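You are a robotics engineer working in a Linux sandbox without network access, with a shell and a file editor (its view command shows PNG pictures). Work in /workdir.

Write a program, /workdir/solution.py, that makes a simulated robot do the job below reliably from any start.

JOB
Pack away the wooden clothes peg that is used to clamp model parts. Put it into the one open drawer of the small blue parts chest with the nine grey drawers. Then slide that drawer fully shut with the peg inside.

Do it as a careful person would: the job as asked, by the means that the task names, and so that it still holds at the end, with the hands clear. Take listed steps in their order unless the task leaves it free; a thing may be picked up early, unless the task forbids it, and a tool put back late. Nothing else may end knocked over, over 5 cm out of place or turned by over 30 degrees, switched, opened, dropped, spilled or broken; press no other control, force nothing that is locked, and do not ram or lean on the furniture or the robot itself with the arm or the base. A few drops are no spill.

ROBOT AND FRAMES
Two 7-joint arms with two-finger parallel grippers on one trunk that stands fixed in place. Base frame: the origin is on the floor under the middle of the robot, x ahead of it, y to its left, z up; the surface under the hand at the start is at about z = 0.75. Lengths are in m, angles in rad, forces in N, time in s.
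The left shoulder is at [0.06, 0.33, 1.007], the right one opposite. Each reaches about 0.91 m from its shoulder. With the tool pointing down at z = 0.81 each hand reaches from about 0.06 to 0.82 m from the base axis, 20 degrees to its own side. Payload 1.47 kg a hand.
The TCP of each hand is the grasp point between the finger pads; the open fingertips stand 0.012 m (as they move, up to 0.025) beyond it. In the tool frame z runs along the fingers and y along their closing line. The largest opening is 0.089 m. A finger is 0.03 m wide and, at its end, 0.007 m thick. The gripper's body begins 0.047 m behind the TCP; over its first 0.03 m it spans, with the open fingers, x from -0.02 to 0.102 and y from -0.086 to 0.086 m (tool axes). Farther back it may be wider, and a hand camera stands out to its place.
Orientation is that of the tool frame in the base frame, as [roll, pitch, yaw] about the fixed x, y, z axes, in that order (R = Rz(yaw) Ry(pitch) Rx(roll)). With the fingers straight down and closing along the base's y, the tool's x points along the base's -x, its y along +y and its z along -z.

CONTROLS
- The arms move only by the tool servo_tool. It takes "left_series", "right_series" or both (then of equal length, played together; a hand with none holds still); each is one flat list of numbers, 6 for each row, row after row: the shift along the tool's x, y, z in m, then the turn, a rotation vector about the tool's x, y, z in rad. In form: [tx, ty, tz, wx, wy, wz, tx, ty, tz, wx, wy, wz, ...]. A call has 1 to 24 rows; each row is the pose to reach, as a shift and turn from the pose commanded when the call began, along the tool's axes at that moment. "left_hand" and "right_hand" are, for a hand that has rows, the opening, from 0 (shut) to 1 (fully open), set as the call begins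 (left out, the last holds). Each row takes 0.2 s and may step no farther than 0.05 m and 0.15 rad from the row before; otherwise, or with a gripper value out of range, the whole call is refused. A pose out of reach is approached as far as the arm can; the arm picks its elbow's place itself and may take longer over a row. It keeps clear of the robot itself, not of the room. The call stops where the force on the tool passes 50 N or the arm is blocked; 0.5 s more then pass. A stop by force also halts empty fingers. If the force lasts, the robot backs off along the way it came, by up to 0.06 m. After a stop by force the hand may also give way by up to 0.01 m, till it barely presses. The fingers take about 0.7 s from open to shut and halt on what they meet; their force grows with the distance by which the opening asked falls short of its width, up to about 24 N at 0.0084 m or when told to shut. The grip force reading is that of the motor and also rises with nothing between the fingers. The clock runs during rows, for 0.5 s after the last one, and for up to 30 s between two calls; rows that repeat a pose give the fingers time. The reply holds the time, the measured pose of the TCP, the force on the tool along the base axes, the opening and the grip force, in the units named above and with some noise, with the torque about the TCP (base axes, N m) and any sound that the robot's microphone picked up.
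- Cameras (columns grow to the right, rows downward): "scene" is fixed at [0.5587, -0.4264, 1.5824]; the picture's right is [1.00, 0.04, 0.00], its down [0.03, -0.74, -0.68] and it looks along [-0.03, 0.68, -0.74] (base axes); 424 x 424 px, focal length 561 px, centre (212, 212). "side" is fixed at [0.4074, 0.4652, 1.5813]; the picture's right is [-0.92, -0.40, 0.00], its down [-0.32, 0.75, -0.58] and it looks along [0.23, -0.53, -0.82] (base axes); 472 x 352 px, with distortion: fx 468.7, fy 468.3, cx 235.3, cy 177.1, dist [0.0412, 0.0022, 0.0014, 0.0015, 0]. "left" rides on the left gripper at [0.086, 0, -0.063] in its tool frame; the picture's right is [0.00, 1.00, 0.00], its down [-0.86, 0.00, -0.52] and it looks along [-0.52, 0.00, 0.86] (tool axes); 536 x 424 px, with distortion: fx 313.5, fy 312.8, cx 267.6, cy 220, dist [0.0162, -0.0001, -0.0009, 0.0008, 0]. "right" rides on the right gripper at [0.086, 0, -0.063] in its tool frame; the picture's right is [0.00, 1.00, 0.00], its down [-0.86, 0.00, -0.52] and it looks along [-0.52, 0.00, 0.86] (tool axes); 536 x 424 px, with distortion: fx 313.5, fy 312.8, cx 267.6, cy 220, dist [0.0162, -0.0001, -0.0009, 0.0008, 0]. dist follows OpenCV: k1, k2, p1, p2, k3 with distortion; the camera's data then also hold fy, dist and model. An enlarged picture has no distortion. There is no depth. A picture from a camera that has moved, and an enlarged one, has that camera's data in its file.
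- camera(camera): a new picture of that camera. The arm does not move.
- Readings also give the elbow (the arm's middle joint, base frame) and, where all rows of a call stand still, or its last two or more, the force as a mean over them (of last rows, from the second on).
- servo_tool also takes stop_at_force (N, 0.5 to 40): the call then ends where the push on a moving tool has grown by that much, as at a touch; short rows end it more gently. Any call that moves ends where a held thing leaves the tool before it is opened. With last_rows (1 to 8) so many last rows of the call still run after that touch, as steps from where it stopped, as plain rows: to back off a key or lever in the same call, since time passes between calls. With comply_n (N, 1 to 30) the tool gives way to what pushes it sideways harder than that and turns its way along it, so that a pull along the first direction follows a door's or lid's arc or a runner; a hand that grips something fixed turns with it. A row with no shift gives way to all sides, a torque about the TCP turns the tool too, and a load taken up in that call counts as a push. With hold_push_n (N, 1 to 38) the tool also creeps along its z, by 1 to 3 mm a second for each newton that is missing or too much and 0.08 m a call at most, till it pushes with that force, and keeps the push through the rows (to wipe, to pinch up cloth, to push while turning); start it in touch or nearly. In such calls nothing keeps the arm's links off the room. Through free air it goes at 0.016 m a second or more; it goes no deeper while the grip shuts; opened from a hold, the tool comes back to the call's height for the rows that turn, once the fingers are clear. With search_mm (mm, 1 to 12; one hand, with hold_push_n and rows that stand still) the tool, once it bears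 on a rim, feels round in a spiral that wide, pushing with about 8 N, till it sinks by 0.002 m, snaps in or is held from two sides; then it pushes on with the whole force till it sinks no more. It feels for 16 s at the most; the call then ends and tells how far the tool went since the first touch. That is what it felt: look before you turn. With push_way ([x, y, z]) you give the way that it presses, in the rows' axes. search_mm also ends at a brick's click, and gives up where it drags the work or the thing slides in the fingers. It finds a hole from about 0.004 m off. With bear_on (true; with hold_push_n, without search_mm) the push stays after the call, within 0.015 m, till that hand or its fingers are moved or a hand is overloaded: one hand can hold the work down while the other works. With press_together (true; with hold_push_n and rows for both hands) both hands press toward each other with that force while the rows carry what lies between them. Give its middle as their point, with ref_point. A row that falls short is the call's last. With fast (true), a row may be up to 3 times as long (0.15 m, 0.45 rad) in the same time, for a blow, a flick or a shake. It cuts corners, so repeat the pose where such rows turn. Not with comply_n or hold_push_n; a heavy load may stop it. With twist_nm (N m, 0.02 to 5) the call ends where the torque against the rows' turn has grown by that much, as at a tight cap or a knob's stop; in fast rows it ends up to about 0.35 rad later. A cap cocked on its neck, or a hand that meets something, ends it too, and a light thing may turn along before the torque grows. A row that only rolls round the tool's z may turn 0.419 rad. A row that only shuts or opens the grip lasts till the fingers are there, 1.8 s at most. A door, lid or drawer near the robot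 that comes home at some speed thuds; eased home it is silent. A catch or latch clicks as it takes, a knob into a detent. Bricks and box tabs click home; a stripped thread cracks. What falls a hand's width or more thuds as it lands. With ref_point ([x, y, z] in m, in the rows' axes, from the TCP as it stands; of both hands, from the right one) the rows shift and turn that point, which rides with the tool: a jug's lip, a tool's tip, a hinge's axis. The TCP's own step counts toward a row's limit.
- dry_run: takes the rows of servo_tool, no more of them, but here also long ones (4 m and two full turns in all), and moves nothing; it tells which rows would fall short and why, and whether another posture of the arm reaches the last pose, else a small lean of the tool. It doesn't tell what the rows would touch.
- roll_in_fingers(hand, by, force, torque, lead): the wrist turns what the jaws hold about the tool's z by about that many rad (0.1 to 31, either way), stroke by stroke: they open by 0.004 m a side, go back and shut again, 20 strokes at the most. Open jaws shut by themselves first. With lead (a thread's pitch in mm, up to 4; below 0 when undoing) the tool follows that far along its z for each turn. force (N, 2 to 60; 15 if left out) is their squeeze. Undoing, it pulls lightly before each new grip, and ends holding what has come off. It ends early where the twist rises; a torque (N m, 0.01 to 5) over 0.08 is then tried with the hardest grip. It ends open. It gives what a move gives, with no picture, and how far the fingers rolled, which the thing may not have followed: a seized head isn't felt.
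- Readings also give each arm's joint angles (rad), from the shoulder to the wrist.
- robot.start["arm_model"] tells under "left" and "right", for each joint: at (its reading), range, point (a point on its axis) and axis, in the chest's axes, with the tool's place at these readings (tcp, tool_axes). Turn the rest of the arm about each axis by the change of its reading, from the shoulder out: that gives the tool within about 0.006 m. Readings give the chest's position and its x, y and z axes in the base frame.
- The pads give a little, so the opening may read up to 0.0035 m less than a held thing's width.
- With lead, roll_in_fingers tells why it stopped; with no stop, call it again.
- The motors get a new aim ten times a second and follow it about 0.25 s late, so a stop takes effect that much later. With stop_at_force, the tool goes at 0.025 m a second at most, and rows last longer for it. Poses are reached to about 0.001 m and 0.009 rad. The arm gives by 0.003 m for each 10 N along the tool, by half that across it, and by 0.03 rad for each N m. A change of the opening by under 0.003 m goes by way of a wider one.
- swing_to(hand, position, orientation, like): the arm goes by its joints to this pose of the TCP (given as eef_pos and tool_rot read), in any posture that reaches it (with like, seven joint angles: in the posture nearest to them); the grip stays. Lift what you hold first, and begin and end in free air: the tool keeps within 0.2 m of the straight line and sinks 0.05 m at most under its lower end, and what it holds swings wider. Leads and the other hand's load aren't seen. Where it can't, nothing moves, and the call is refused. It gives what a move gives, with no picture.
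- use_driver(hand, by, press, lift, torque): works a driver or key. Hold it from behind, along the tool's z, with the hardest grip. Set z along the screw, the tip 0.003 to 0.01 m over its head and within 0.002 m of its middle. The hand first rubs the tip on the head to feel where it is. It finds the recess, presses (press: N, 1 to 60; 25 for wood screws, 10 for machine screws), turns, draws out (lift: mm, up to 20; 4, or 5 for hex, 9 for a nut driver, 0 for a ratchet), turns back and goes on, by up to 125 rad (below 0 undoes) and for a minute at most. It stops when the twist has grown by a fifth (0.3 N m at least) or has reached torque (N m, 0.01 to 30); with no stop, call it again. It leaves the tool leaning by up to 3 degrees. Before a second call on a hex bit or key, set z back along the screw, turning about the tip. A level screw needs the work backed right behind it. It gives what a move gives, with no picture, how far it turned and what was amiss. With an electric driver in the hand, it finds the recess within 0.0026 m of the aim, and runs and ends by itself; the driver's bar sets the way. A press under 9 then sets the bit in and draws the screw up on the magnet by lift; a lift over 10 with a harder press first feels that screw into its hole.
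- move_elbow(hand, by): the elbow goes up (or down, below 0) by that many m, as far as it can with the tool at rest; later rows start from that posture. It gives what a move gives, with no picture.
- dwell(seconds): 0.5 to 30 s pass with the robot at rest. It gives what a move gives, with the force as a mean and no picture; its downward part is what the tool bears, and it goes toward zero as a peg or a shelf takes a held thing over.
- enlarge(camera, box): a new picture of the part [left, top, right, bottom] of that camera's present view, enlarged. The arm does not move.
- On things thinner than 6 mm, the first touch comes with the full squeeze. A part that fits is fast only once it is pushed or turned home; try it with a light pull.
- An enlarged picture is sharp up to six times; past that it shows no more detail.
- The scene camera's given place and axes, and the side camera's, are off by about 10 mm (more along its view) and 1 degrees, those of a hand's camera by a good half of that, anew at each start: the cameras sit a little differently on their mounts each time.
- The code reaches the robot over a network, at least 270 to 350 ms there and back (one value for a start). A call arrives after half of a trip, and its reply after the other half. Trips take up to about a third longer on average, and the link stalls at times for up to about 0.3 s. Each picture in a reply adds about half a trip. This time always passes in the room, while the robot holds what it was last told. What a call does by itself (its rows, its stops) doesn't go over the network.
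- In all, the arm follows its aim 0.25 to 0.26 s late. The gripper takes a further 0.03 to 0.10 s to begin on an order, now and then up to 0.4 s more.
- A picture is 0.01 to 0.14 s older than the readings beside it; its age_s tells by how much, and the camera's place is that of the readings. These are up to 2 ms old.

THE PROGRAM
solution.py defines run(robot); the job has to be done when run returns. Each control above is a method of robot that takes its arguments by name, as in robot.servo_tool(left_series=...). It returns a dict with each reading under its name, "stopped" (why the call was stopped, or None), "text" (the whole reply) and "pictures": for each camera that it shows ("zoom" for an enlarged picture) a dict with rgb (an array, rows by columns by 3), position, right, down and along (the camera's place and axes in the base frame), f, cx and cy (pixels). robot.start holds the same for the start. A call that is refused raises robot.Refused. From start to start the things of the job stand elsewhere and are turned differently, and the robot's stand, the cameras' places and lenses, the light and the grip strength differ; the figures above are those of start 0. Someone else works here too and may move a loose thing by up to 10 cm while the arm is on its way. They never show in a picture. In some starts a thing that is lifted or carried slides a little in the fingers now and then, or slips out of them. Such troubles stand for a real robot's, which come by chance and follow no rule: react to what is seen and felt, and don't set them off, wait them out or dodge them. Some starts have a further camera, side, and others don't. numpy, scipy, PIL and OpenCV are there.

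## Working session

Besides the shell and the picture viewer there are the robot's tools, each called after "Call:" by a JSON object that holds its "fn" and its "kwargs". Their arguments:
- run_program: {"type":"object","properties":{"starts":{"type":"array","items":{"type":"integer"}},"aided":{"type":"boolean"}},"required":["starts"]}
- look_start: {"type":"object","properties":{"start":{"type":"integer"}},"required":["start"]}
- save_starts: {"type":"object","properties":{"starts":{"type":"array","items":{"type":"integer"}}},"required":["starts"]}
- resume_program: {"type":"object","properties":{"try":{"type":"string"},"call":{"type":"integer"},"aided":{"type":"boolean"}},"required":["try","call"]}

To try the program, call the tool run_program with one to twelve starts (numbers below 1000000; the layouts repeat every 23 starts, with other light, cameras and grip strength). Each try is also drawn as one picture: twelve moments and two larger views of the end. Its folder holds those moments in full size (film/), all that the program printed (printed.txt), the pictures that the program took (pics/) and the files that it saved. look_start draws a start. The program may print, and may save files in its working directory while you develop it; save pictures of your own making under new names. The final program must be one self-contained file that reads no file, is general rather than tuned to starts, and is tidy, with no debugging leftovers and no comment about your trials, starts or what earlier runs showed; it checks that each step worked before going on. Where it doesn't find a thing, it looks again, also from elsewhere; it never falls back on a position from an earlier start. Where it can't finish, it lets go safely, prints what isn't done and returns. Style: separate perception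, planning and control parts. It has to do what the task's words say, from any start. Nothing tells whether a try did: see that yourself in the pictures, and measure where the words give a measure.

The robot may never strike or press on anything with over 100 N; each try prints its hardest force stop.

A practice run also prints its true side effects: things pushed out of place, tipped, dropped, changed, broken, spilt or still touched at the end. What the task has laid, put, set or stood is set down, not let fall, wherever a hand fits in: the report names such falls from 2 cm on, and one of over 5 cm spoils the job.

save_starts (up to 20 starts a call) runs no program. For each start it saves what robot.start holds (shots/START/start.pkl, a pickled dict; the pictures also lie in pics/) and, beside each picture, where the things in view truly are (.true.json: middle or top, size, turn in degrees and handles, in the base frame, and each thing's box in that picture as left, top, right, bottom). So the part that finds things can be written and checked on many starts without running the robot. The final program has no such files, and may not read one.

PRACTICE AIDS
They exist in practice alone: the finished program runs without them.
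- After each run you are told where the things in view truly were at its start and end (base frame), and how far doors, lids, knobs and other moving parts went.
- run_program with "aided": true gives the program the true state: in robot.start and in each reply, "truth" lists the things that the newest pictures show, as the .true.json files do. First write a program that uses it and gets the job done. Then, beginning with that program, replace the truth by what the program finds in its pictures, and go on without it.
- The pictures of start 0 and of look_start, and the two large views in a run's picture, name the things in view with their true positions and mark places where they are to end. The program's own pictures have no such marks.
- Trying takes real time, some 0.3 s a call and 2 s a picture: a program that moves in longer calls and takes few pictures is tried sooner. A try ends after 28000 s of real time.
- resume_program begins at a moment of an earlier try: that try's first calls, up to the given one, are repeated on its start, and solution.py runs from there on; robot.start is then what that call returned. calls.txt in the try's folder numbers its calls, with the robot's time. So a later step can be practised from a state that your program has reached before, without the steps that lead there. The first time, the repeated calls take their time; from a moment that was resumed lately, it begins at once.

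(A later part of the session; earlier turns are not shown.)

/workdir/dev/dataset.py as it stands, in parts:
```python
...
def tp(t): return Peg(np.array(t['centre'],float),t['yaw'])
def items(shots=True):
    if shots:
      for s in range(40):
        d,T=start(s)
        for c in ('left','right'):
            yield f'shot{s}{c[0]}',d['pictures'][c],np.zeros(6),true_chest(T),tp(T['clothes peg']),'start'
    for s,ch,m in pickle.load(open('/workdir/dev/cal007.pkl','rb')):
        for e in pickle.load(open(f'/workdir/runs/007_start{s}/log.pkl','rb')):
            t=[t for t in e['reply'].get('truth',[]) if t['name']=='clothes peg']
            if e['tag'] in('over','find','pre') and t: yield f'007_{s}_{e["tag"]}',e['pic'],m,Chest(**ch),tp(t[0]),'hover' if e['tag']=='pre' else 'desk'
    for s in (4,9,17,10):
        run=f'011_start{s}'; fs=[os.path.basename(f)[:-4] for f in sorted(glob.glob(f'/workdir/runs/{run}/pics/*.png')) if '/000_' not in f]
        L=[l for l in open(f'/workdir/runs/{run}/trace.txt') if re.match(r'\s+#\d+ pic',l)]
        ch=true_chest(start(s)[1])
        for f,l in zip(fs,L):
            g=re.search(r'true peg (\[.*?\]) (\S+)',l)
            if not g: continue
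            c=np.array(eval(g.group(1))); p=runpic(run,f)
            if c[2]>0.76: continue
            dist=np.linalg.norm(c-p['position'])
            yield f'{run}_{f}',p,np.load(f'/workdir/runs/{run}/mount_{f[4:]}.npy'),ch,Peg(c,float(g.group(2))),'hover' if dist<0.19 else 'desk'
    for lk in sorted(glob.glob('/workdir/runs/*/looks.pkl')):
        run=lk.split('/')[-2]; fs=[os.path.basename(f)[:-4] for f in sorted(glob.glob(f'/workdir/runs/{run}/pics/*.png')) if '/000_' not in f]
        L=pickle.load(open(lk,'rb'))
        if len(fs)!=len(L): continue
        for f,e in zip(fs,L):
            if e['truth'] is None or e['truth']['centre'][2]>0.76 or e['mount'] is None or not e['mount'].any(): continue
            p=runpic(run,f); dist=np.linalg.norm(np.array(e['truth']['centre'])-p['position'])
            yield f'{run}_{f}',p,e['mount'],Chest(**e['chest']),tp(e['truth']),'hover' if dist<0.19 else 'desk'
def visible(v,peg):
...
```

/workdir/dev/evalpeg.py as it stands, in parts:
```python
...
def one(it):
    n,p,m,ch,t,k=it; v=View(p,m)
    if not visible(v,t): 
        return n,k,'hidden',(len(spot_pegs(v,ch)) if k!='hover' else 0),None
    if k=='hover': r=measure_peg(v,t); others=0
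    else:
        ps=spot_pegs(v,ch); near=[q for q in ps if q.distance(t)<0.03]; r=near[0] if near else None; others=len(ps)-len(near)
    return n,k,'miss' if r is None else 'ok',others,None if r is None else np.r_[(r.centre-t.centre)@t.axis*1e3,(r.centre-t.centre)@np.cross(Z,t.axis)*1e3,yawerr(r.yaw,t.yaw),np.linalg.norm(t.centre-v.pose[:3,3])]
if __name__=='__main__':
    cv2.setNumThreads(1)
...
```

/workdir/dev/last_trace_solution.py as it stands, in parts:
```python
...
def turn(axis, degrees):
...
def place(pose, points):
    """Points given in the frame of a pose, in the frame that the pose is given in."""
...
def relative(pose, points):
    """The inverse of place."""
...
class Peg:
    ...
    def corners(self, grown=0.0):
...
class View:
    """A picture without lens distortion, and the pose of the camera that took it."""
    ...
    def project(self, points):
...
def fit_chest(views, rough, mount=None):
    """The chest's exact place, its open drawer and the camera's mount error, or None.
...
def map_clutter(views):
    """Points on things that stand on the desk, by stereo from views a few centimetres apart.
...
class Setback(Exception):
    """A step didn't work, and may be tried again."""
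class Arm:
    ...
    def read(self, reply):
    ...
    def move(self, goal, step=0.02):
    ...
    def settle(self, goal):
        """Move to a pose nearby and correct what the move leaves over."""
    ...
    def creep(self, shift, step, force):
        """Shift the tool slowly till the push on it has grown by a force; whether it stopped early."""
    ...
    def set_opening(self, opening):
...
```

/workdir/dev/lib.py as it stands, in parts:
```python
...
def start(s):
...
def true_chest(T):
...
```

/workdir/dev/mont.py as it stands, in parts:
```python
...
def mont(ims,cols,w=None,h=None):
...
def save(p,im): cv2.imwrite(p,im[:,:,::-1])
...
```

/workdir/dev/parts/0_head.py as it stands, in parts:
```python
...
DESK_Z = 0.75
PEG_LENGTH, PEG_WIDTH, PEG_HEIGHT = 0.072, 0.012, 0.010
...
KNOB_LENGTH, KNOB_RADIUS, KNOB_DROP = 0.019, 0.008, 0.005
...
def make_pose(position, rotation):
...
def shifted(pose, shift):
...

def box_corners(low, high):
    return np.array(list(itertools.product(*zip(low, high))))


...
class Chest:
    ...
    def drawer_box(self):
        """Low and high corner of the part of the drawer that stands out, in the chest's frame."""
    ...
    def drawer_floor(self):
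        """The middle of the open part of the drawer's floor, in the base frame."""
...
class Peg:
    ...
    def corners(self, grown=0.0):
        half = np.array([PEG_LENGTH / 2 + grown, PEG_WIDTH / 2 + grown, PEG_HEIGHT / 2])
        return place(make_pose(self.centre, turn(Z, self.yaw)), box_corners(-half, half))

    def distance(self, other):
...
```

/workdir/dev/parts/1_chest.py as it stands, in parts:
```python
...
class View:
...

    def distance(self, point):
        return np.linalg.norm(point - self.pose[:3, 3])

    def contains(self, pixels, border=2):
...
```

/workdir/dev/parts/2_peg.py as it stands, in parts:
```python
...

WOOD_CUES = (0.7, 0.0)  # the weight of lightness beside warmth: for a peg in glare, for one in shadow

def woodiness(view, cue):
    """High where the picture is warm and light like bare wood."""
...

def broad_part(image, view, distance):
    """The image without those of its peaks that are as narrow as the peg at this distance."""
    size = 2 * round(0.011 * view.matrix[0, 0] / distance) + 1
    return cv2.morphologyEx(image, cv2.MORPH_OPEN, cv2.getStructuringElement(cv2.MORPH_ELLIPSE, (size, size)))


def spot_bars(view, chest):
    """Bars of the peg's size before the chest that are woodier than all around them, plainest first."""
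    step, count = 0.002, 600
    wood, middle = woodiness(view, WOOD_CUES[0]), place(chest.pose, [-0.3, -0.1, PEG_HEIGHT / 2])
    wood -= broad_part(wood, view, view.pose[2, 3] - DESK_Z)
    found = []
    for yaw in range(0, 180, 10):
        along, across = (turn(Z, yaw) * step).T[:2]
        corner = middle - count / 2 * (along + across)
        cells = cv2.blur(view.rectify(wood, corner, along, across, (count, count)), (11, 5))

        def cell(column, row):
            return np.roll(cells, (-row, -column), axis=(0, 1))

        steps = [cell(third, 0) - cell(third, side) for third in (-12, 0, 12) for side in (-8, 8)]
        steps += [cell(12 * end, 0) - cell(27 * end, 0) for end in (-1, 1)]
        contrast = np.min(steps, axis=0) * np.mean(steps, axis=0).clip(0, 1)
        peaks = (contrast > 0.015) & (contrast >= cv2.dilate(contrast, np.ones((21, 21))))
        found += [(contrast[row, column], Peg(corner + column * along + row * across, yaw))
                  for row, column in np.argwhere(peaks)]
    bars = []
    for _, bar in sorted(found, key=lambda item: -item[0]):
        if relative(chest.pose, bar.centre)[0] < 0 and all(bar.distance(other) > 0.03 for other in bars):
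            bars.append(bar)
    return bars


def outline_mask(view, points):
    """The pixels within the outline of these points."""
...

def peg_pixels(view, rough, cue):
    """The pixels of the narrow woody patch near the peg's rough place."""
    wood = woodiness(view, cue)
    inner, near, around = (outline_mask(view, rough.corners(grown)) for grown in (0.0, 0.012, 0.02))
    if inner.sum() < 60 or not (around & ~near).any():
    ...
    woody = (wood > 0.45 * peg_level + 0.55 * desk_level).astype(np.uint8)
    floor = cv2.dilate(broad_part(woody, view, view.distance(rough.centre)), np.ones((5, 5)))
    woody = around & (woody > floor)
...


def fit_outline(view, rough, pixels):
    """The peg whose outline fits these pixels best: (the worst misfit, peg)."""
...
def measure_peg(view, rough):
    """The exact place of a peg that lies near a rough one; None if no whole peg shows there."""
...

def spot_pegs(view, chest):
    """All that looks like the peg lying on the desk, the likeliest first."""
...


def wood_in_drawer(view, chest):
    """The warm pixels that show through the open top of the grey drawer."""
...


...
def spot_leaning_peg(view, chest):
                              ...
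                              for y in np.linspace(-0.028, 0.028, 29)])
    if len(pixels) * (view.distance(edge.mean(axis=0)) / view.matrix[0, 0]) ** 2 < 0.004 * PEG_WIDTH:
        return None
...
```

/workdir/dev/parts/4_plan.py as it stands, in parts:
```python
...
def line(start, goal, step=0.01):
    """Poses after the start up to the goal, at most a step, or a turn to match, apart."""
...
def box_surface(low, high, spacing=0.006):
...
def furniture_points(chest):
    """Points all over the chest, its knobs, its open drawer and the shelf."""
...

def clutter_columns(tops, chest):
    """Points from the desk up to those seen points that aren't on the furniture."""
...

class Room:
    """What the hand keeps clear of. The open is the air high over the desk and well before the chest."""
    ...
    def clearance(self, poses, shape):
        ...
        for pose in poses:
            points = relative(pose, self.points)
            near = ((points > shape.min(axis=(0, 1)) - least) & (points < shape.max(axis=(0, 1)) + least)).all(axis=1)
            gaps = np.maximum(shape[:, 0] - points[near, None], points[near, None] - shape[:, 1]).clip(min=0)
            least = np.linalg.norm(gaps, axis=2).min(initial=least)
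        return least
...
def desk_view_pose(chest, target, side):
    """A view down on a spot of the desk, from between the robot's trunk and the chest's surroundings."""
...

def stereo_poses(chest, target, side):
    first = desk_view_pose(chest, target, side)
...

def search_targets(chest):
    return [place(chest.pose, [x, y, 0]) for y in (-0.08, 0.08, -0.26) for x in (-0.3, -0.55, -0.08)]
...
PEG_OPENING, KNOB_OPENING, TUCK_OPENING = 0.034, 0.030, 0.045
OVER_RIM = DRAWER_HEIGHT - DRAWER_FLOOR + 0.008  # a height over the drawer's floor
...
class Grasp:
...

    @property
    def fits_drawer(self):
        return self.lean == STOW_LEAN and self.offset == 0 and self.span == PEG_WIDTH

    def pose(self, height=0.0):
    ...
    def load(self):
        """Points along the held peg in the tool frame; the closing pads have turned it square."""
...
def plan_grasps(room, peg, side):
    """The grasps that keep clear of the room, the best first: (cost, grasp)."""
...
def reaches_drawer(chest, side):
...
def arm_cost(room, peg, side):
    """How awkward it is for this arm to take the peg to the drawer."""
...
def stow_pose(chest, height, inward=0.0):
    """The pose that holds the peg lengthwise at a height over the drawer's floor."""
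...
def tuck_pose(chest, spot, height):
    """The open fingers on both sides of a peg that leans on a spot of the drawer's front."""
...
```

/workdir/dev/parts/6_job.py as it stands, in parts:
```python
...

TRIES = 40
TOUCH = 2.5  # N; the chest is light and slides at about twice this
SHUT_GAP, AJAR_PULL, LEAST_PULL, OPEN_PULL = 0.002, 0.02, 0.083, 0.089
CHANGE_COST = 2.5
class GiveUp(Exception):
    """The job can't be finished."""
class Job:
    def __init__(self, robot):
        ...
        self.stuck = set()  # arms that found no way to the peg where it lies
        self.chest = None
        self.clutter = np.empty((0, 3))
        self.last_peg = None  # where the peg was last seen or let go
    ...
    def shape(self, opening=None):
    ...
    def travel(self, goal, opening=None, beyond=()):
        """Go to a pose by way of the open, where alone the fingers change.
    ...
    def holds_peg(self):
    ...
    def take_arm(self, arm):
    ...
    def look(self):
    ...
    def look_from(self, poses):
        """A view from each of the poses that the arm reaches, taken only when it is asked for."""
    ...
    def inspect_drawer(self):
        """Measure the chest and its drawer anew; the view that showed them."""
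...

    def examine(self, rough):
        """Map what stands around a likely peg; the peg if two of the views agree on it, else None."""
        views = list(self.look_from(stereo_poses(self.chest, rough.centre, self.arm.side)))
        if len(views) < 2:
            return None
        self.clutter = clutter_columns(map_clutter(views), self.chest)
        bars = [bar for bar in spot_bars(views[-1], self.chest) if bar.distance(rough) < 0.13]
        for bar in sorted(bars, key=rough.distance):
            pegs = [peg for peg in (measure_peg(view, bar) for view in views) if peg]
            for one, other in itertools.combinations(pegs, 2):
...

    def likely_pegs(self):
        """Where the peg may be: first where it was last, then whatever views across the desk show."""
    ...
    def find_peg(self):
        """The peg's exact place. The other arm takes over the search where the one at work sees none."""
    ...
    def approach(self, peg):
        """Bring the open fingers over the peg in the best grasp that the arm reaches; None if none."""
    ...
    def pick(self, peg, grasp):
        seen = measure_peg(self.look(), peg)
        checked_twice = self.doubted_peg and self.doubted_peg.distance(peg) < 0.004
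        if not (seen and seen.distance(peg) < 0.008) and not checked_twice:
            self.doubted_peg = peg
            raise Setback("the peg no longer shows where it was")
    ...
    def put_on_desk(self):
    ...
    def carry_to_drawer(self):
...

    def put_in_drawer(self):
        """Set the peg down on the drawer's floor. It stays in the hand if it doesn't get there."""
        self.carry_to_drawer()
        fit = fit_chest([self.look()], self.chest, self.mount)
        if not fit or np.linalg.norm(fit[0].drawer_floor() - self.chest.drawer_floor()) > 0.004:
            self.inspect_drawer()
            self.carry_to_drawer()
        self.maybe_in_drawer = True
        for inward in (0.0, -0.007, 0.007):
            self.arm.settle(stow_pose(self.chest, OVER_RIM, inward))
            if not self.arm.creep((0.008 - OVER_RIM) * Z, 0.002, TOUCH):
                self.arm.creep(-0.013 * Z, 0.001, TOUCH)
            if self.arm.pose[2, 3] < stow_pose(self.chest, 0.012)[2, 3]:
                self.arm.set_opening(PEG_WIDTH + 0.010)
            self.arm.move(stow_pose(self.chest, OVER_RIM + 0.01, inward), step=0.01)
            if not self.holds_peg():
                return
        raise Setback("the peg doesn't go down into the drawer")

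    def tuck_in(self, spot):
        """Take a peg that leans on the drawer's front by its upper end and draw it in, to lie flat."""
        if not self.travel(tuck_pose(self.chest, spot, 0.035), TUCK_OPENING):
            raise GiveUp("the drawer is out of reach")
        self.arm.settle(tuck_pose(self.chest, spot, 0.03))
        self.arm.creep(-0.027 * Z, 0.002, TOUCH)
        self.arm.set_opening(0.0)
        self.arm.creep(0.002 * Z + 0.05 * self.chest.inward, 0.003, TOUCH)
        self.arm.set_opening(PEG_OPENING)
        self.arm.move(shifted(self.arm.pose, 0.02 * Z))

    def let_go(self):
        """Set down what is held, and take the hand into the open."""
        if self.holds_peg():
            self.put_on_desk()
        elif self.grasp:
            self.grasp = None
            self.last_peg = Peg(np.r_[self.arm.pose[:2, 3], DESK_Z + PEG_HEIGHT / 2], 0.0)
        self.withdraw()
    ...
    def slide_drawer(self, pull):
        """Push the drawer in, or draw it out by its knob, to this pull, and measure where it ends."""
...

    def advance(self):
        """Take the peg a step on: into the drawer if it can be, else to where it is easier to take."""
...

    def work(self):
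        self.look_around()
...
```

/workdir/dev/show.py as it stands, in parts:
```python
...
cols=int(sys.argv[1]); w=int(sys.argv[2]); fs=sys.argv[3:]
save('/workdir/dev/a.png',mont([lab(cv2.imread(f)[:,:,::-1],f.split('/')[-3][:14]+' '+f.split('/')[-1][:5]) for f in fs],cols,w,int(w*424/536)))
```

```bash
cd /workdir; cat > dev/cover.py <<'E'
from dataset import *
import multiprocessing as mp, collections
P=np.load('/workdir/dev/allclutter.npy')
keep=((P[:,1]<-0.26)&(P[:,0]>-0.31)&(P[:,0]<-0.1))|((P[:,0]>-0.035)&(P[:,1]<-0.135))
P=np.unique(np.round(P[keep]/0.005),axis=0)*0.005
rack=box_surface([-0.025,-0.55,0],[0.1,-0.145,0.02],0.008)
P=np.concatenate([P,rack])
def one(a):
    s,k=a; rng=np.random.default_rng(s*1000+k); T=start(s)[1]; ch=true_chest(T); p=tp(T['clothes peg'])
    cl=place(ch.pose,P); solid=cKDTree(np.concatenate([cl,place(ch.pose,box_surface([-0.019,-.125,0],[.134,.125,.02]))]))
    for _ in range(100):
        an=rng.uniform(0,6.283); q=Peg(p.centre+rng.uniform(.05,.1)*np.array([np.cos(an),np.sin(an),0]),p.yaw+rng.uniform(-40,40))
        ax=q.centre+np.outer(np.linspace(-.036,.036,9),q.axis); r=relative(ch.pose,ax)
        if solid.query(ax)[0].min()>0.012 and r[:,0].max()<-0.02 and r[:,1].max()<0.145 and r[:,0].min()>-0.58: break
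    for pull in (0.09,0.02):
        room=Room(replace(ch,pull=pull),cl); G=[next(plan_grasps(room,q,side),(np.inf,None)) for side in (1,-1)]
        c,g=min(G,key=lambda x:x[0])
        if g: return s,relative(ch.pose,q.centre),q.yaw,('ajar ' if pull<0.05 else '')+('direct' if g.fits_drawer else 'ends' if g.span>0.02 else 'reloc'),g
    return s,relative(ch.pose,q.centre),q.yaw,'none',None
if __name__=='__main__':
    R=mp.Pool(2).map(one,[(s,k) for s in range(23) for k in range(30 if s in(0,1,4,9,17,18,21) else 6)])
    for s in range(23): 
        c=collections.Counter(r[3] for r in R if r[0]==s)
        if set(c)!={'direct'}: print(s,dict(c))
    im=np.full((700,700,3),255,np.uint8)
    def px(p): return (int(200-p[1]*1200),int(60-p[0]*1200))
    for p in P: cv2.circle(im,px(p),2,(120,120,120),-1)
    cv2.rectangle(im,px((0,.125)),px((.134,-.125)),(0,120,0),2); cv2.rectangle(im,px((-0.09,-.045)),px((0,-.119)),(0,120,0),1)
    for s,c,y,k,g in R:
        a=turn(Z,y)@X*0.036; cv2.line(im,px(c-a),px(c+a),{'direct':(0,200,0),'reloc':(0,0,255),'ends':(0,200,200),'none':(255,0,0)}.get(k,(255,0,255)),1 if k=='direct' else 2)
    save('/workdir/dev/a.png',im); pickle.dump([(s,c,y,k) for s,c,y,k,g in R],open('/workdir/dev/cover.pkl','wb'))
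E
time python3 dev/cover.py
```

```text
0 {'direct': 22, 'reloc': 7, 'ajar reloc': 1}
4 {'direct': 17, 'ajar direct': 1, 'reloc': 8, 'ends': 3, 'ajar reloc': 1}
9 {'direct': 19, 'reloc': 7, 'ends': 2, 'ajar reloc': 1, 'none': 1}
17 {'reloc': 3, 'direct': 20, 'ajar reloc': 1, 'ends': 4, 'ajar direct': 2}
18 {'reloc': 6, 'direct': 24}
21 {'direct': 19, 'reloc': 10, 'ajar ends': 1}
real	7m7.850s
user	13m31.767s
sys	0m9.155s
```

View /workdir/dev/a.png

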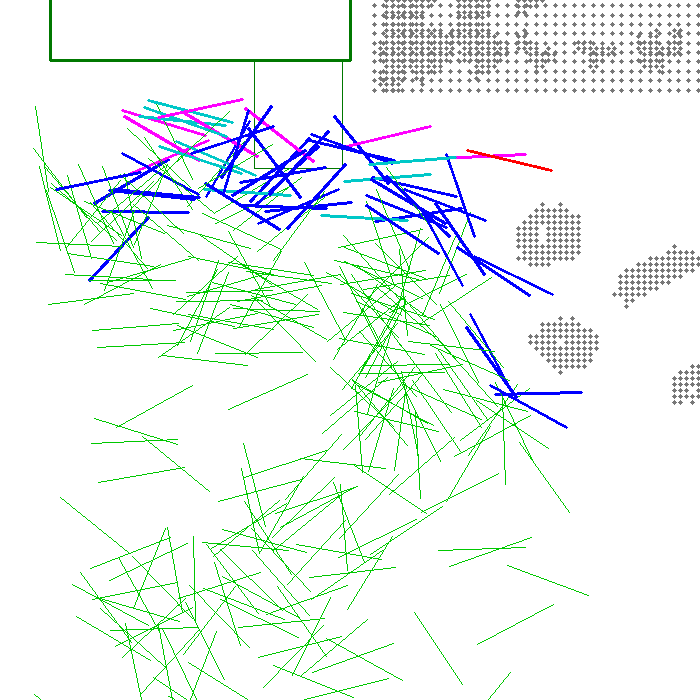

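```bash
cd /workdir; cat > dev/ed.py <<'E'
P='/workdir/dev/parts/'
def sub(path,old,new):
    path=P+path; s=open(path).read(); assert s.count(old)==1,(path,old,s.count(old)); open(path,'w').write(s.replace(old,new))
def between(path,a,b,new):
    path=P+path; s=open(path).read(); i=s.index(a); j=s.index(b,i) if b else len(s); open(path,'w').write(s[:i]+new+s[j:])
E
cd dev; python3 - <<'E'
from ed import *
between('4_plan.py','def clutter_columns','class Room','''def clutter_columns(tops, chest, peg):
    """Points from the desk up to those seen points that are neither on the furniture nor on the peg."""
    low, high = chest.drawer_box()
    on_drawer = within(chest.pose, tops, low - [KNOB_LENGTH + 0.02, 0.02, 0.03], high + 0.02)
    grown = np.array([PEG_LENGTH / 2 + 0.006, PEG_WIDTH / 2 + 0.008, 0.022])
    tops = tops[~on_drawer & ~within(peg.pose, tops, -grown, grown)]
    tops = tops[cKDTree(furniture_points(chest)).query(tops)[0] > 0.015]
    columns = np.concatenate([tops - drop * Z for drop in np.arange(0, 0.2, 0.005)])
    return np.unique(np.round(columns[columns[:, 2] > DESK_Z] / 0.005), axis=0) * 0.005


''')
sub('4_plan.py','''            points = relative(pose, self.points)
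            near = ((points > shape.min(axis=(0, 1)) - least) & (points < shape.max(axis=(0, 1)) + least)).all(axis=1)
            gaps = np.maximum(shape[:, 0] - points[near, None], points[near, None] - shape[:, 1]).clip(min=0)
''','''            near = within(pose, self.points, shape.min(axis=(0, 1)) - least, shape.max(axis=(0, 1)) + least)
            points = relative(pose, self.points[near])[:, None]
            gaps = np.maximum(shape[:, 0] - points, points - shape[:, 1]).clip(min=0)
''')
sub('0_head.py','''def box_corners(''','''def within(pose, points, low, high):
    """Which points lie in a box that is given in the frame of a pose."""
    points = relative(pose, points)
    return ((points > low) & (points < high)).all(axis=1)


def box_corners(''')
sub('0_head.py','''    @property
    def axis(self):
        return turn(Z, self.yaw) @ X
''','''    @property
    def pose(self):
        return make_pose(self.centre, turn(Z, self.yaw))
''')
sub('0_head.py','place(make_pose(self.centre, turn(Z, self.yaw)), box_corners(-half, half))','place(self.pose, box_corners(-half, half))')
between('4_plan.py','def stereo_poses','def search_targets','''def stereo_poses(chest, target, side, variant):
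    """Three views side by side. Each variant looks from a slightly different place."""
    aside, up = ((0, 0), (0.02, 0.025), (-0.02, 0.01))[variant % 3]
    first = shifted(desk_view_pose(chest, target, side), [0, side * aside, up])
    return [shifted(first, shift) for shift in (0, 0.04 * side * Y, 0.01 * Z - 0.04 * X)]


''')
sub('2_peg.py','''def wood_in_drawer(''','''def confirm_peg(views, chest, rough):
    """The peg near a rough place, where two of the views agree on it; else None."""
    bars = [bar for view in views[::2] for bar in spot_bars(view, chest) if bar.distance(rough) < 0.15]
    for bar in sorted(bars, key=rough.distance):
        pegs = filter(None, (measure_peg(view, bar) for view in views))
        for one, other in itertools.combinations(pegs, 2):
            if one.distance(other) < 0.003:
                return Peg((one.centre + other.centre) / 2, (one.yaw + other.yaw) / 2)
    return None


def wood_in_drawer(''')
J='6_job.py'
between(J,'    def examine','    def likely_pegs','''    def examine(self, rough):
        """Look closely at a likely peg and map what stands around it; the peg, or None if it is none."""
        views = list(self.look_from(stereo_poses(self.chest, rough.centre, self.arm.side, next(self.examinations))))
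        peg = confirm_peg(views, self.chest, rough)
        if peg:
            self.clutter = clutter_columns(map_clutter(views), self.chest, peg)
        return peg

''')
sub(J,'''        self.chest = None
''','''        self.dead_ends = 0  # how often no grasp was free for either arm
        self.examinations = itertools.count()
        self.chest = None
''')
between(J,'    def put_in_drawer','    def let_go','''    def put_in_drawer(self):
        """Set the peg down on the drawer's floor. It stays in the hand if it doesn't get there."""
        self.carry_to_drawer()
        fit = fit_chest([self.look()], self.chest, self.mount)
        if not fit or np.linalg.norm(fit[0].drawer_floor() - self.chest.drawer_floor()) > 0.004:
            self.inspect_drawer()
            self.carry_to_drawer()
        self.maybe_in_drawer = True
        for inward in (0.0, -0.007, 0.007):
            self.arm.settle(stow_pose(self.chest, OVER_RIM, inward))
            if self.lower_into_drawer() < 0.012:
                self.arm.set_opening(PEG_WIDTH + 0.010)
            self.arm.move(stow_pose(self.chest, OVER_RIM + 0.01, inward), step=0.01)
            if not self.holds_peg():
                return
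        raise Setback("the peg doesn't go down into the drawer")

    def lower_into_drawer(self):
        """Lower the hand till it or the peg touches; how high over the drawer's floor the pads end."""
        floor = stow_pose(self.chest, 0.0)[2, 3]
        if not self.arm.creep((floor + 0.008 - self.arm.pose[2, 3]) * Z, 0.002, TOUCH):
            self.arm.creep(-0.013 * Z, 0.001, TOUCH)
        return self.arm.pose[2, 3] - floor

    def tuck_in(self, spot):
        """Take a peg that leans on the drawer's front by its upper end, draw it in and lay it down."""
        if not self.travel(tuck_pose(self.chest, spot, 0.035), TUCK_OPENING):
            raise GiveUp("the drawer is out of reach")
        self.arm.settle(tuck_pose(self.chest, spot, 0.03))
        self.arm.creep(-0.027 * Z, 0.002, TOUCH)
        self.arm.set_opening(0.0)
        self.arm.creep(stow_pose(self.chest, OVER_RIM - 0.003, 0.002)[:3, 3] - self.arm.pose[:3, 3], 0.003, TOUCH)
        self.lower_into_drawer()
        self.arm.set_opening(PEG_WIDTH + 0.010)
        self.arm.move(stow_pose(self.chest, OVER_RIM + 0.02), step=0.01)

''')
between(J,'    def advance','    def work','''    def best_arm(self, peg):
        """The arm that takes the peg most easily, with a liking for the one at work; None if none can."""
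        room = self.room
        costs = {arm: arm_cost(room, peg, arm.side) + CHANGE_COST * (arm is not self.arm)
                 for arm in self.arms if arm not in self.stuck}
        return min((arm for arm in costs if costs[arm] < np.inf), key=costs.get, default=None)

    def make_room(self, drawer_in_the_way):
        """With no grasp free, look once more; after that, push the drawer out of the way for a while."""
        self.stuck.clear()
        self.dead_ends += 1
        if self.dead_ends > DEAD_ENDS:
            raise GiveUp("no grasp of the peg is free and in reach")
        if self.dead_ends > 1 and drawer_in_the_way:
            self.slide_drawer(AJAR_PULL)

    def advance(self):
        """Take the peg a step on: into the drawer if it can be, else to where it is easier to take."""
        peg = self.find_peg()
        by_chest = relative(self.chest.pose, peg.centre)[0] > -0.18
        drawer_open = self.chest.pull >= LEAST_PULL
        if not drawer_open and not by_chest:
            self.slide_drawer(OPEN_PULL)
        elif (arm := self.best_arm(peg)) is None:
            self.make_room(drawer_open and by_chest)
        elif arm is not self.arm:
            self.take_arm(arm)
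        elif (grasp := self.approach(peg)) is None:
            self.stuck.add(arm)
        else:
            self.pick(peg, grasp)
            if grasp.fits_drawer and drawer_open and reaches_drawer(self.chest, arm.side):
                self.put_in_drawer()
            else:
                self.put_on_desk()

''')
sub(J,'TRIES = 40','TRIES, DEAD_ENDS = 40, 6')
E
cd ..; sed -i 's/t\.axis/t.pose[:3,0]/g; s/p\.axis/p.pose[:3,0]/g; s/q\.axis/q.pose[:3,0]/g' dev/evalpeg.py dev/cover.py; grep -n "\.axis" dev/parts/*; time python3 dev/evalpeg.py -s
```

```text
desk ok 172 miss ['012_start5_030_left'] 
  false [('007_16_over', 1), ('011_start4_009_left', 1), ('012_start1_023_left', 1), ('012_start1_027_left', 1), ('012_start10_083_left', 1), ('012_start12_020_left', 1), ('012_start12_035_left', 1), ('012_start15_075_right', 1), ('017_start1_031_left', 5), ('017_start1_040_left', 1), ('017_start1_080_left', 1), ('017_start19_092_left', 1), ('017_start19_099_left', 1), ('017_start21_063_right', 1), ('017_start21_069_right', 1), ('017_start21_080_right', 1), ('017_start21_140_right', 1)]
  near: rms [1.0277 1.0434 0.6344] max [4.3556 4.4095 2.5425]
  big [('017_start1_031_left', [4.4, 0.4, 0.4, 0.2]), ('017_start15_035_right', [2.6, -4.4, -2.5, 0.2]), ('017_start15_039_right', [1.9, -4.3, -2.5, 0.2])]
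hover ok 43 miss ['012_start15_082_right', '012_start15_097_right', '017_start21_109_right', '017_start21_124_right'] 
  false []
  near: rms [2.7406 1.081  0.4708] max [10.3099  2.1988  1.4295]
  big [('007_11_pre', [5.6, 1.3, -0.5, 0.1]), ('012_start15_056_right', [-4.0, -1.9, -0.5, 0.1]), ('012_start2_031_right', [3.6, 1.1, -0.2, 0.1]), ('012_start21_030_right', [-3.6, 1.4, 0.6, 0.1]), ('012_start6_031_left', [-10.3, 2.1, 1.4, 0.2]), ('012_start6_046_left', [6.1, 0.1, 0.3, 0.1]), ('017_start15_046_right', [-6.7, -1.6, -0.3, 0.1]), ('017_start21_030_right', [-4.4, 1.5, 0.5, 0.1])]
real	1m39.191s
user	3m8.468s
sys	0m1.123s
```

```bash
cd /workdir; cat > dev/showpeg.py <<'E'
from dataset import *
ims=[]; want=sys.argv[1:]
for n,p,m,ch,t,k in items(False):
    if any(w in n for w in want):
        v=View(p,m); im=v.rgb.astype(np.uint8).copy()
        for q,col in [(t,(0,255,0))]+[(q,(255,0,0)) for q in ([measure_peg(v,t)] if k=='hover' else spot_pegs(v,ch))]:
            if q: cv2.polylines(im,[cv2.convexHull(v.project(q.corners()).round().astype(np.int32))],True,col,1)
        ims.append(lab(im,n))
save('/workdir/dev/a.png',mont(ims[:12],4,450,356))
E
python3 dev/showpeg.py 012_start5_030 012_start1_023 012_start12_020 017_start1_031 017_start15_035 017_start21_063 017_start21_080 012_start15_082 017_start21_109 012_start6_046 012_start10_083 017_start19_092
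```

```text
(no output)
```

View /workdir/dev/a.png

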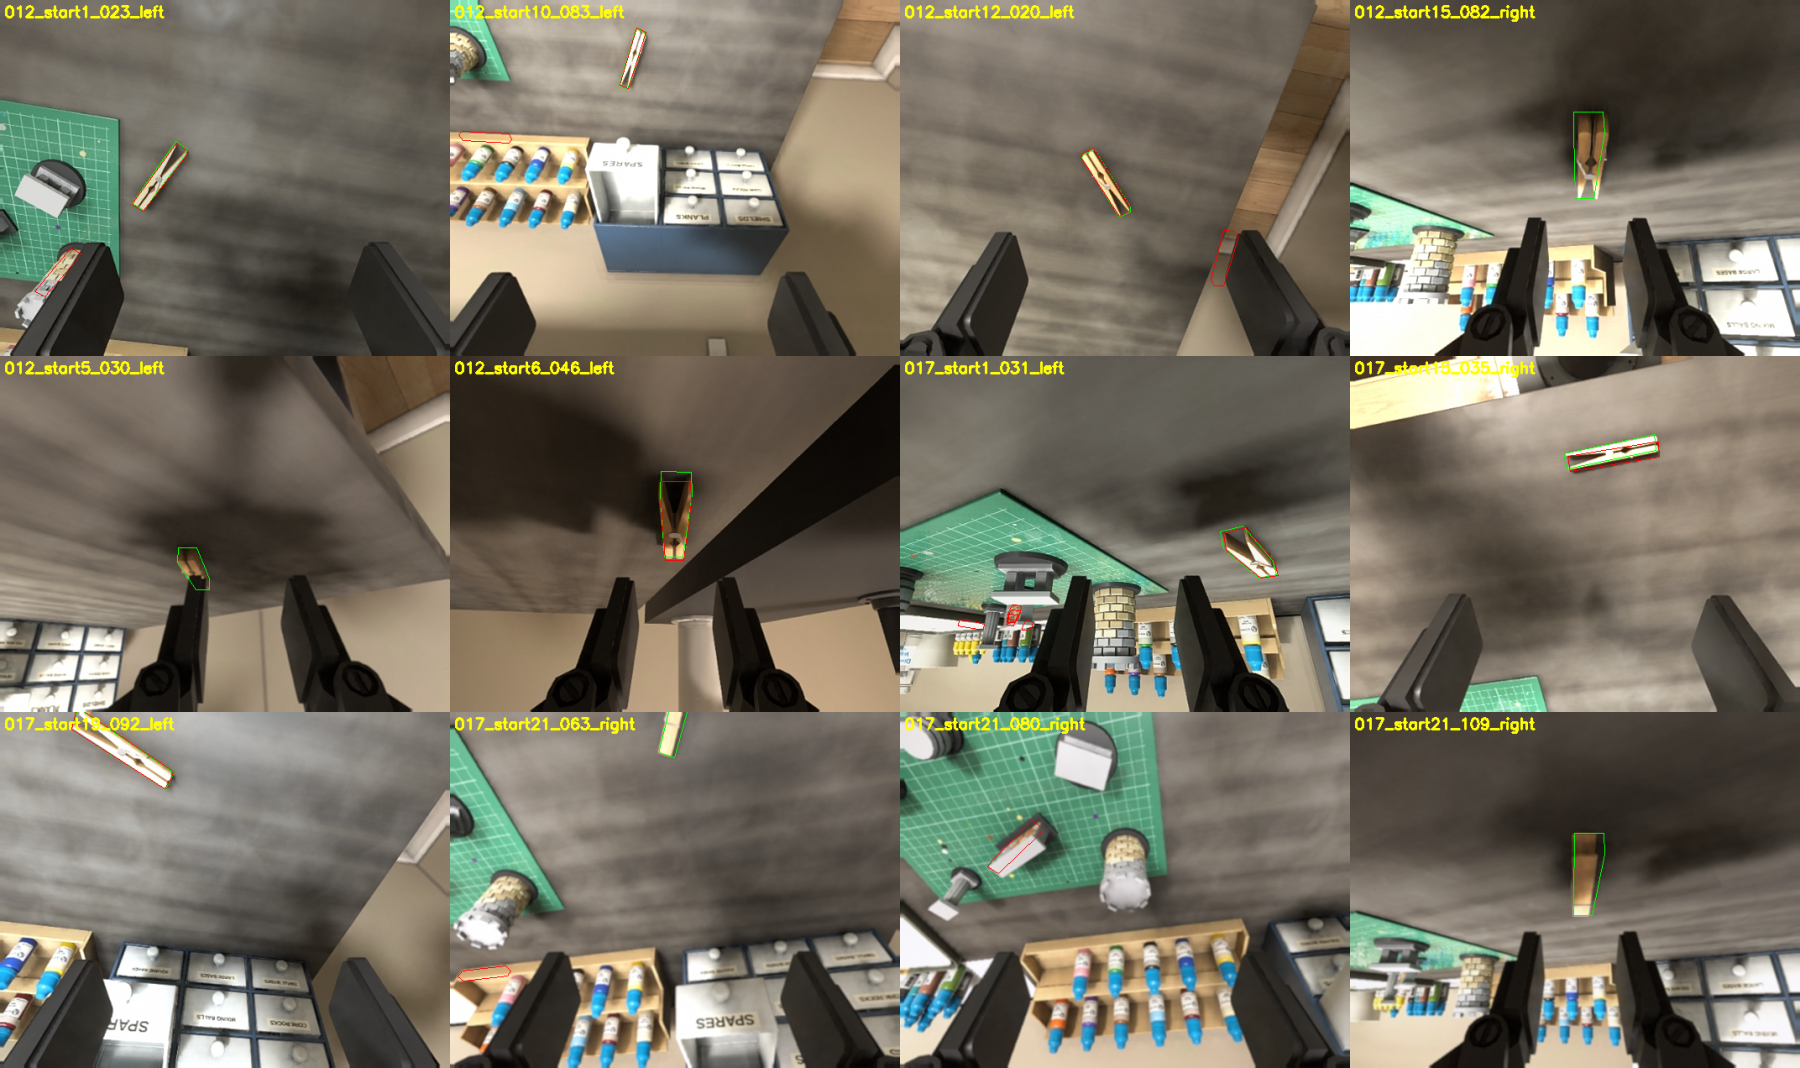

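```bash
cd /workdir; cat > dev/feat.py <<'E'
from dataset import *
import multiprocessing as mp
def feats(v,bar,cue):
    px=peg_pixels(v,bar,cue)
    if not len(px): return None
    mis,q=fit_outline(v,bar,px)
    if mis>0.0055: return None
    wood=woodiness(v,cue); inner,near,around=(outline_mask(v,q.corners(g)) for g in (0,0.003,0.010))
    if inner.sum()<20: return None
    ring=around&~near
    hi,lo=np.percentile(wood[inner],80),np.median(wood[ring])
    fill=inner[px[:,1],px[:,0]].sum()/inner.sum()
    out=(wood[ring]>0.45*hi+0.55*lo).mean()
    ch=woodiness(v,0); 
    r=relative(v.pose,q.centre); dip=np.degrees(np.arcsin((v.pose[2,3]-q.centre[2])/np.linalg.norm(r)))
    return q,[mis*1e3,fill,out,hi-lo,np.percentile(ch[inner],85)-np.median(ch),np.linalg.norm(r),dip]
def one(it):
    n,p,m,ch,t,k=it; v=View(p,m); R=[]
    if k=='hover': return R
    for bar in spot_bars(v,ch):
        for cue in WOOD_CUES:
            f=feats(v,bar,cue)
            if f: R.append((n,k,cue,f[0].distance(t),f[1],f[0].centre))
    return R
if __name__=='__main__':
    cv2.setNumThreads(1)
    R=sum(mp.Pool(2).map(one,list(items(True))),[])
    pickle.dump(R,open('/workdir/dev/feat.pkl','wb'))
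E
cat > dev/feat2.py <<'E'
import pickle,numpy as np
np.set_printoptions(precision=2,suppress=True,linewidth=170)
R=pickle.load(open('/workdir/dev/feat.pkl','rb'))
print('mis fill out contrast chroma dist dip')
for cue in (0.7,0.0):
    for k in('start','desk'):
        F=np.array([r[4]+[r[3]*1e3] for r in R if r[2]==cue and r[1]==k and r[3]<0.03 and r[4][6]>35]); print(cue,k,len(F)); print(np.percentile(F,[0,2,50,98,100],axis=0))
for r in R:
    if r[3]>=0.03 and r[4][6]>25: print(r[0],r[2],np.array(r[4]),r[5][:2])
E
python3 dev/feat.py; python3 dev/feat2.py
```

```text
mis fill out contrast chroma dist dip
0.7 start 65
[[ 1.33  0.65  0.    0.28  0.05  0.44 43.35  1.54]
 [ 1.49  0.7   0.    0.31  0.12  0.45 44.47  1.91]
 [ 2.12  0.86  0.    0.57  0.28  0.55 61.52  6.47]
 [ 3.55  0.94  0.    0.84  0.45  0.69 81.73 15.74]
 [ 3.95  0.97  0.    0.85  0.47  0.72 83.06 17.83]]
0.7 desk 171
[[ 0.42  0.62  0.    0.18  0.07  0.21 41.2   0.35]
 [ 0.67  0.72  0.    0.3   0.11  0.22 44.03  0.42]
 [ 1.1   0.82  0.    0.71  0.41  0.26 64.07  1.22]
 [ 3.22  0.93  0.06  1.11  0.6   0.41 86.02  2.86]
 [ 4.72  0.95  0.17  1.18  0.63  0.45 88.21  4.73]]
0.0 start 52
[[ 2.13  0.26  0.    0.19  0.19  0.44 44.21  1.67]
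 [ 2.14  0.42  0.    0.19  0.2   0.45 45.56  2.04]
 [ 3.73  0.73  0.    0.28  0.28  0.55 63.12  7.5 ]
 [ 5.41  0.95  0.03  0.42  0.47  0.69 80.21 15.63]
 [ 5.48  0.96  0.03  0.53  0.58  0.72 83.14 15.86]]
0.0 desk 157
[[ 1.01  0.34  0.    0.17  0.17  0.21 41.34  0.32]
 [ 1.25  0.38  0.    0.18  0.19  0.22 44.05  0.38]
 [ 2.53  0.65  0.    0.39  0.42  0.26 64.04  1.33]
 [ 4.76  0.95  0.04  0.59  0.64  0.42 83.49  4.66]
 [ 5.2   0.97  0.09  0.63  0.71  0.45 87.99  5.33]]
shot7l 0.0 [ 4.53  0.42  0.19  0.18  0.22  0.76 33.83] [ 0.85 -0.11]
shot35r 0.0 [ 4.81  0.64  0.23  0.13  0.32  0.66 39.52] [ 0.79 -0.17]
007_16_over 0.7 [ 2.92  0.42  0.46  0.4   0.33  0.5  31.16] [ 0.8  -0.16]
012_start1_023_left 0.7 [ 4.26  0.88  0.06  0.93  0.19  0.36 37.98] [ 0.68 -0.22]
012_start1_027_left 0.7 [ 4.92  0.77  0.36  0.13 -0.05  0.4  34.81] [ 0.69 -0.27]
012_start10_083_left 0.0 [ 3.73  0.74  0.2   0.21  0.33  0.52 40.93] [ 0.79 -0.28]
012_start12_020_left 0.0 [ 3.83  0.52  0.23  0.16  0.19  0.33 44.83] [0.47 0.31]
012_start12_035_left 0.7 [ 4.28  0.56  0.24  0.36  0.2   0.33 45.7 ] [0.46 0.3 ]
012_start15_075_right 0.7 [ 5.09  0.21  0.33  0.73  0.22  0.33 42.94] [ 0.67 -0.22]
017_start1_040_left 0.7 [ 4.2   0.85  0.07  0.93  0.19  0.35 38.55] [ 0.68 -0.22]
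017_start1_080_left 0.7 [ 5.09  0.27  0.18  1.08  0.37  0.39 34.83] [ 0.82 -0.08]
017_start21_063_right 0.0 [ 4.09  0.71  0.28  0.18  0.37  0.5  27.2 ] [ 0.79 -0.38]
017_start21_080_right 0.7 [ 4.88  0.1   0.25  0.86  0.19  0.29 51.44] [ 0.63 -0.36]
017_start21_140_right 0.7 [ 5.4   0.26  0.25  0.24  0.42  0.39 35.43] [ 0.81 -0.21]
```

```bash
cd /workdir/dev; python3 - <<'E'
from ed import *
between('2_peg.py','def peg_pixels','def spot_pegs','''def woody_patch(view, rough, cue):
    """Two masks: the narrow woody patch at the peg's rough place, and all that is as woody."""
    wood = woodiness(view, cue)
    inner, near, around = (outline_mask(view, rough.corners(grown)) for grown in (0.0, 0.012, 0.02))
    nothing = np.zeros_like(inner)
    if inner.sum() < 60 or not (around & ~near).any():
        return nothing, nothing
    peg_level, desk_level = np.percentile(wood[inner], 80), np.percentile(wood[around & ~near], 60)
    if peg_level - desk_level < 0.15:
        return nothing, nothing
    woody = (wood > 0.45 * peg_level + 0.55 * desk_level).astype(np.uint8)
    broad = cv2.dilate(broad_part(woody, view, view.distance(rough.centre)), np.ones((5, 5)))
    narrow = around & (woody > broad)
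    _, labels, stats, _ = cv2.connectedComponentsWithStats(narrow.astype(np.uint8))
    parts = np.unique(labels[inner & narrow])
    return np.isin(labels, parts[stats[parts, cv2.CC_STAT_AREA] > 0.03 * inner.sum()]), woody > 0


def fit_outline(view, rough, patch):
    """The peg whose outline fits a patch best, and the worst misfit."""
    angles = np.linspace(0, 2 * np.pi, 72, endpoint=False)
    ways = np.array([np.cos(angles), np.sin(angles)])
    extents = (np.argwhere(patch)[:, ::-1] @ ways).max(axis=0) + 0.5

    def unpack(values):
        return Peg(np.r_[values[:2], rough.centre[2]], values[2])

    def misfit(values):
        return (view.project(unpack(values).corners()) @ ways).max(axis=0) - extents

    fit = least_squares(misfit, np.r_[rough.centre[:2], rough.yaw], loss="soft_l1", x_scale=[1e-3, 1e-3, 1])
    return unpack(fit.x), abs(fit.fun).max() * view.pixel_size(rough.centre)


def share(mask, region):
    return (mask & region).sum() / max(region.sum(), 1)


def measure_peg(view, rough):
    """The exact place of a peg near a rough one; None unless a patch of its shape lies there on its own."""
    for cue in WOOD_CUES:
        patch, woody = woody_patch(view, rough, cue)
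        if patch.any():
            peg, misfit = fit_outline(view, rough, patch)
            inner, near, around = (outline_mask(view, peg.corners(grown)) for grown in (0.0, 0.003, 0.007))
            if misfit < 0.004 and share(patch, inner) > 0.58 and share(woody, around & ~near) < 0.15:
                return peg
    return None


def peg_still_shows(view, peg):
    """Whether the peg is where it was measured. From close by, the hand's shadow may hide half of it."""
    outline = outline_mask(view, peg.corners(0.003))
    patches = [woody_patch(view, peg, cue)[0] for cue in WOOD_CUES]
    return any(share(patch, outline) > 0.15 and share(outline, patch) > 0.9 for patch in patches)


''')
sub('2_peg.py','(view.distance(edge.mean(axis=0)) / view.matrix[0, 0]) ** 2','view.pixel_size(edge.mean(axis=0)) ** 2')
sub('2_peg.py','''def broad_part(image, view, distance):
    """The image without those of its peaks that are as narrow as the peg at this distance."""
    size = 2 * round(0.011 * view.matrix[0, 0] / distance) + 1
''','''def broad_part(image, pixel_size):
    """The image without those of its peaks that are as narrow as the peg."""
    size = 2 * round(0.011 / pixel_size) + 1
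''')
sub('2_peg.py','broad_part(wood, view, view.pose[2, 3] - DESK_Z)','broad_part(wood, view.pixel_size(np.r_[view.pose[:2, 3], DESK_Z]))')
sub('2_peg.py','broad_part(woody, view, view.distance(rough.centre))','broad_part(woody, view.pixel_size(rough.centre))')
sub('1_chest.py','''    def distance(self, point):
        return np.linalg.norm(point - self.pose[:3, 3])
''','''    def pixel_size(self, point):
        """The length that one pixel spans at this point."""
        return np.linalg.norm(point - self.pose[:3, 3]) / self.matrix[0, 0]
''')
sub('6_job.py','''        seen = measure_peg(self.look(), peg)
        checked_twice = self.doubted_peg and self.doubted_peg.distance(peg) < 0.004
        if not (seen and seen.distance(peg) < 0.008) and not checked_twice:
''','''        measured_twice = self.doubted_peg and self.doubted_peg.distance(peg) < 0.004
        if not peg_still_shows(self.look(), peg) and not measured_twice:
''')
s=open('evalpeg.py').read()
s=s.replace("    if k=='hover': r=measure_peg(v,t); others=0","""    if k=='hover':
        r=t if all(peg_still_shows(v,Peg(t.centre+0.0015*e*t.pose[:3,1],t.yaw)) for e in(-1,1)) else None
        others=sum(peg_still_shows(v,Peg(t.centre+d*t.pose[:3,a],t.yaw)) for a,d in ((0,.03),(0,-.03),(0,.05),(0,-.05),(1,.012),(1,-.012)))""")
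open('evalpeg.py','w').write(s)
E
cd ..; python3 dev/evalpeg.py
```

```text
start ok 65 miss ['shot2r', 'shot5r', 'shot6l', 'shot15l', 'shot16l', 'shot17r', 'shot28r', 'shot29l'] 
  false []
desk ok 170 miss ['012_start5_030_left', '017_start15_035_right', '017_start15_039_right'] 
  false [('011_start4_009_left', 1), ('017_start1_031_left', 2), ('017_start19_092_left', 1), ('017_start19_099_left', 1)]
  near: rms [1.007  0.9712 0.5802] max [4.3556 2.6393 1.7239]
  big [('017_start1_031_left', [4.4, 0.4, 0.4, 0.2])]
hover ok 47 miss [] 
  false [('007_5_pre', 1), ('007_6_pre', 1), ('007_8_pre', 2), ('007_16_pre', 1), ('007_19_pre', 1), ('012_start10_037_left', 2), ('012_start10_064_left', 1), ('012_start10_101_left', 2), ('012_start12_046_left', 1), ('012_start15_030_right', 2), ('012_start15_056_right', 1), ('012_start15_082_right', 2), ('012_start15_097_right', 1), ('012_start15_122_right', 1), ('012_start19_031_left', 2), ('012_start21_030_right', 1), ('012_start5_046_left', 1), ('012_start6_031_left', 1), ('017_start1_090_left', 2), ('017_start1_120_left', 1), ('017_start15_046_right', 2), ('017_start15_115_right', 1), ('017_start19_031_left', 2), ('017_start19_056_left', 1), ('017_start21_030_right', 1), ('017_start21_109_right', 1), ('017_start21_124_right', 1), ('017_start21_147_right', 1)]
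  near: rms [0. 0. 0.] max [0. 0. 0.]
  big []
```

```bash
cd /workdir; cat > dev/t.py <<'E'
from dataset import *
import dataset, lib, multiprocessing as mp
G=lib.measure_peg.__globals__
def wood(view,cue):
    red,_,blue=cv2.split(np.log(view.rgb+12)); return cv2.GaussianBlur(cue[0]*(red-blue)+cue[1]*red,(0,0),0.8)
G['woodiness']=wood
CUES=[(1,.7),(1,0),(0.5,1),(0.7,1),(0,1),(0.35,0.7)]
def one(it):
    n,p,m,ch,t,k=it; v=View(p,m)
    if not visible(v,t): return None
    out=[]
    if k=='desk':
        for c in CUES:
            G['WOOD_CUES']=(c,); q=measure_peg(v,t); out.append(np.nan if q is None else q.distance(t)*1e3)
        return n,k,out
    G['WOOD_CUES']=((1,.7),(1,0))
    return n,k,[peg_still_shows(v,Peg(t.centre+d*t.pose[:3,a]*np.sign((t.centre-v.pose[:3,3])@t.pose[:3,a]),t.yaw)) for a,d in ((0,.03),(0,-.03),(0,.05),(0,-.05),(1,.012),(1,-.012))]
if __name__=='__main__':
    cv2.setNumThreads(1)
    R=[r for r in mp.Pool(2).map(one,list(items(False))) if r]
    E=np.array([r[2] for r in R if r[1]=='desk']); print(CUES); print('miss',np.isnan(E).sum(0),'rms',np.sqrt(np.nanmean(E**2,0)),'max',np.nanmax(E,0))
    for r in R:
        if r[1]=='desk' and (np.isnan(r[2][0]) or np.isnan(r[2][2])): print(r[0],np.round(r[2],1))
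    print(np.array([r[2] for r in R if r[1]=='hover']).sum(0))
E
python3 dev/t.py
```

```text
[(1, 0.7), (1, 0), (0.5, 1), (0.7, 1), (0, 1), (0.35, 0.7)]
miss [ 4 82  3  2 27  3] rms [1.3612 1.3875 1.5232 1.4593 1.8126 1.5232] max [3.1763 3.0201 3.9511 3.7285 4.5342 3.9511]
012_start12_039_left [1.1 nan nan 1.2 nan nan]
012_start5_030_left [nan nan nan nan nan nan]
017_start1_031_left [2.5 nan nan nan nan nan]
017_start15_035_right [nan nan 1.3 1.4 1.2 1.3]
017_start15_039_right [nan nan 2.  1.9 1.9 2. ]
017_start15_110_right [nan nan 2.  2.1 2.1 2. ]
[ 3 28  6  0  0  0]
```

```bash
cd /workdir/dev; python3 - <<'E'
from ed import *
sub('2_peg.py','WOOD_CUES = (0.7, 0.0)  # the weight of lightness beside warmth: for a peg in glare, for one in shadow','WOOD_CUES = (0.8, 1.6, 0.0)  # the weight of lightness beside warmth: as a rule, in glare, in shadow')
sub('2_peg.py','''    outline = outline_mask(view, peg.corners(0.003))
''','''    outline = outline_mask(view, peg.corners(0.004))
''')
sub('2_peg.py','share(patch, outline) > 0.15 and share(outline, patch) > 0.9 for','share(patch, outline) > 0.17 and share(outline, patch) > 0.99 for')
E
cd ..; python3 dev/evalpeg.py
```

```text
start ok 68 miss ['shot2r', 'shot5r', 'shot6l', 'shot17r', 'shot29l'] 
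  false [('shot38l', 1)]
desk ok 172 miss ['012_start5_030_left'] 
  false [('011_start4_009_left', 1), ('017_start1_031_left', 3), ('017_start19_092_left', 1), ('017_start19_099_left', 1)]
  near: rms [1.0389 0.9872 0.5953] max [4.5808 2.6327 2.1556]
  big [('017_start1_031_left', [4.6, 0.3, 0.4, 0.2]), ('017_start21_026_right', [-3.5, -0.3, -1.3, 0.3])]
hover ok 47 miss [] 
  false [('007_8_pre', 1), ('011_start9_095_right', 1), ('012_start10_037_left', 1), ('012_start15_056_right', 1), ('012_start15_082_right', 1), ('012_start15_097_right', 1), ('012_start21_030_right', 1), ('017_start21_030_right', 1), ('017_start21_147_right', 1)]
  near: rms [0. 0. 0.] max [0. 0. 0.]
  big []
```

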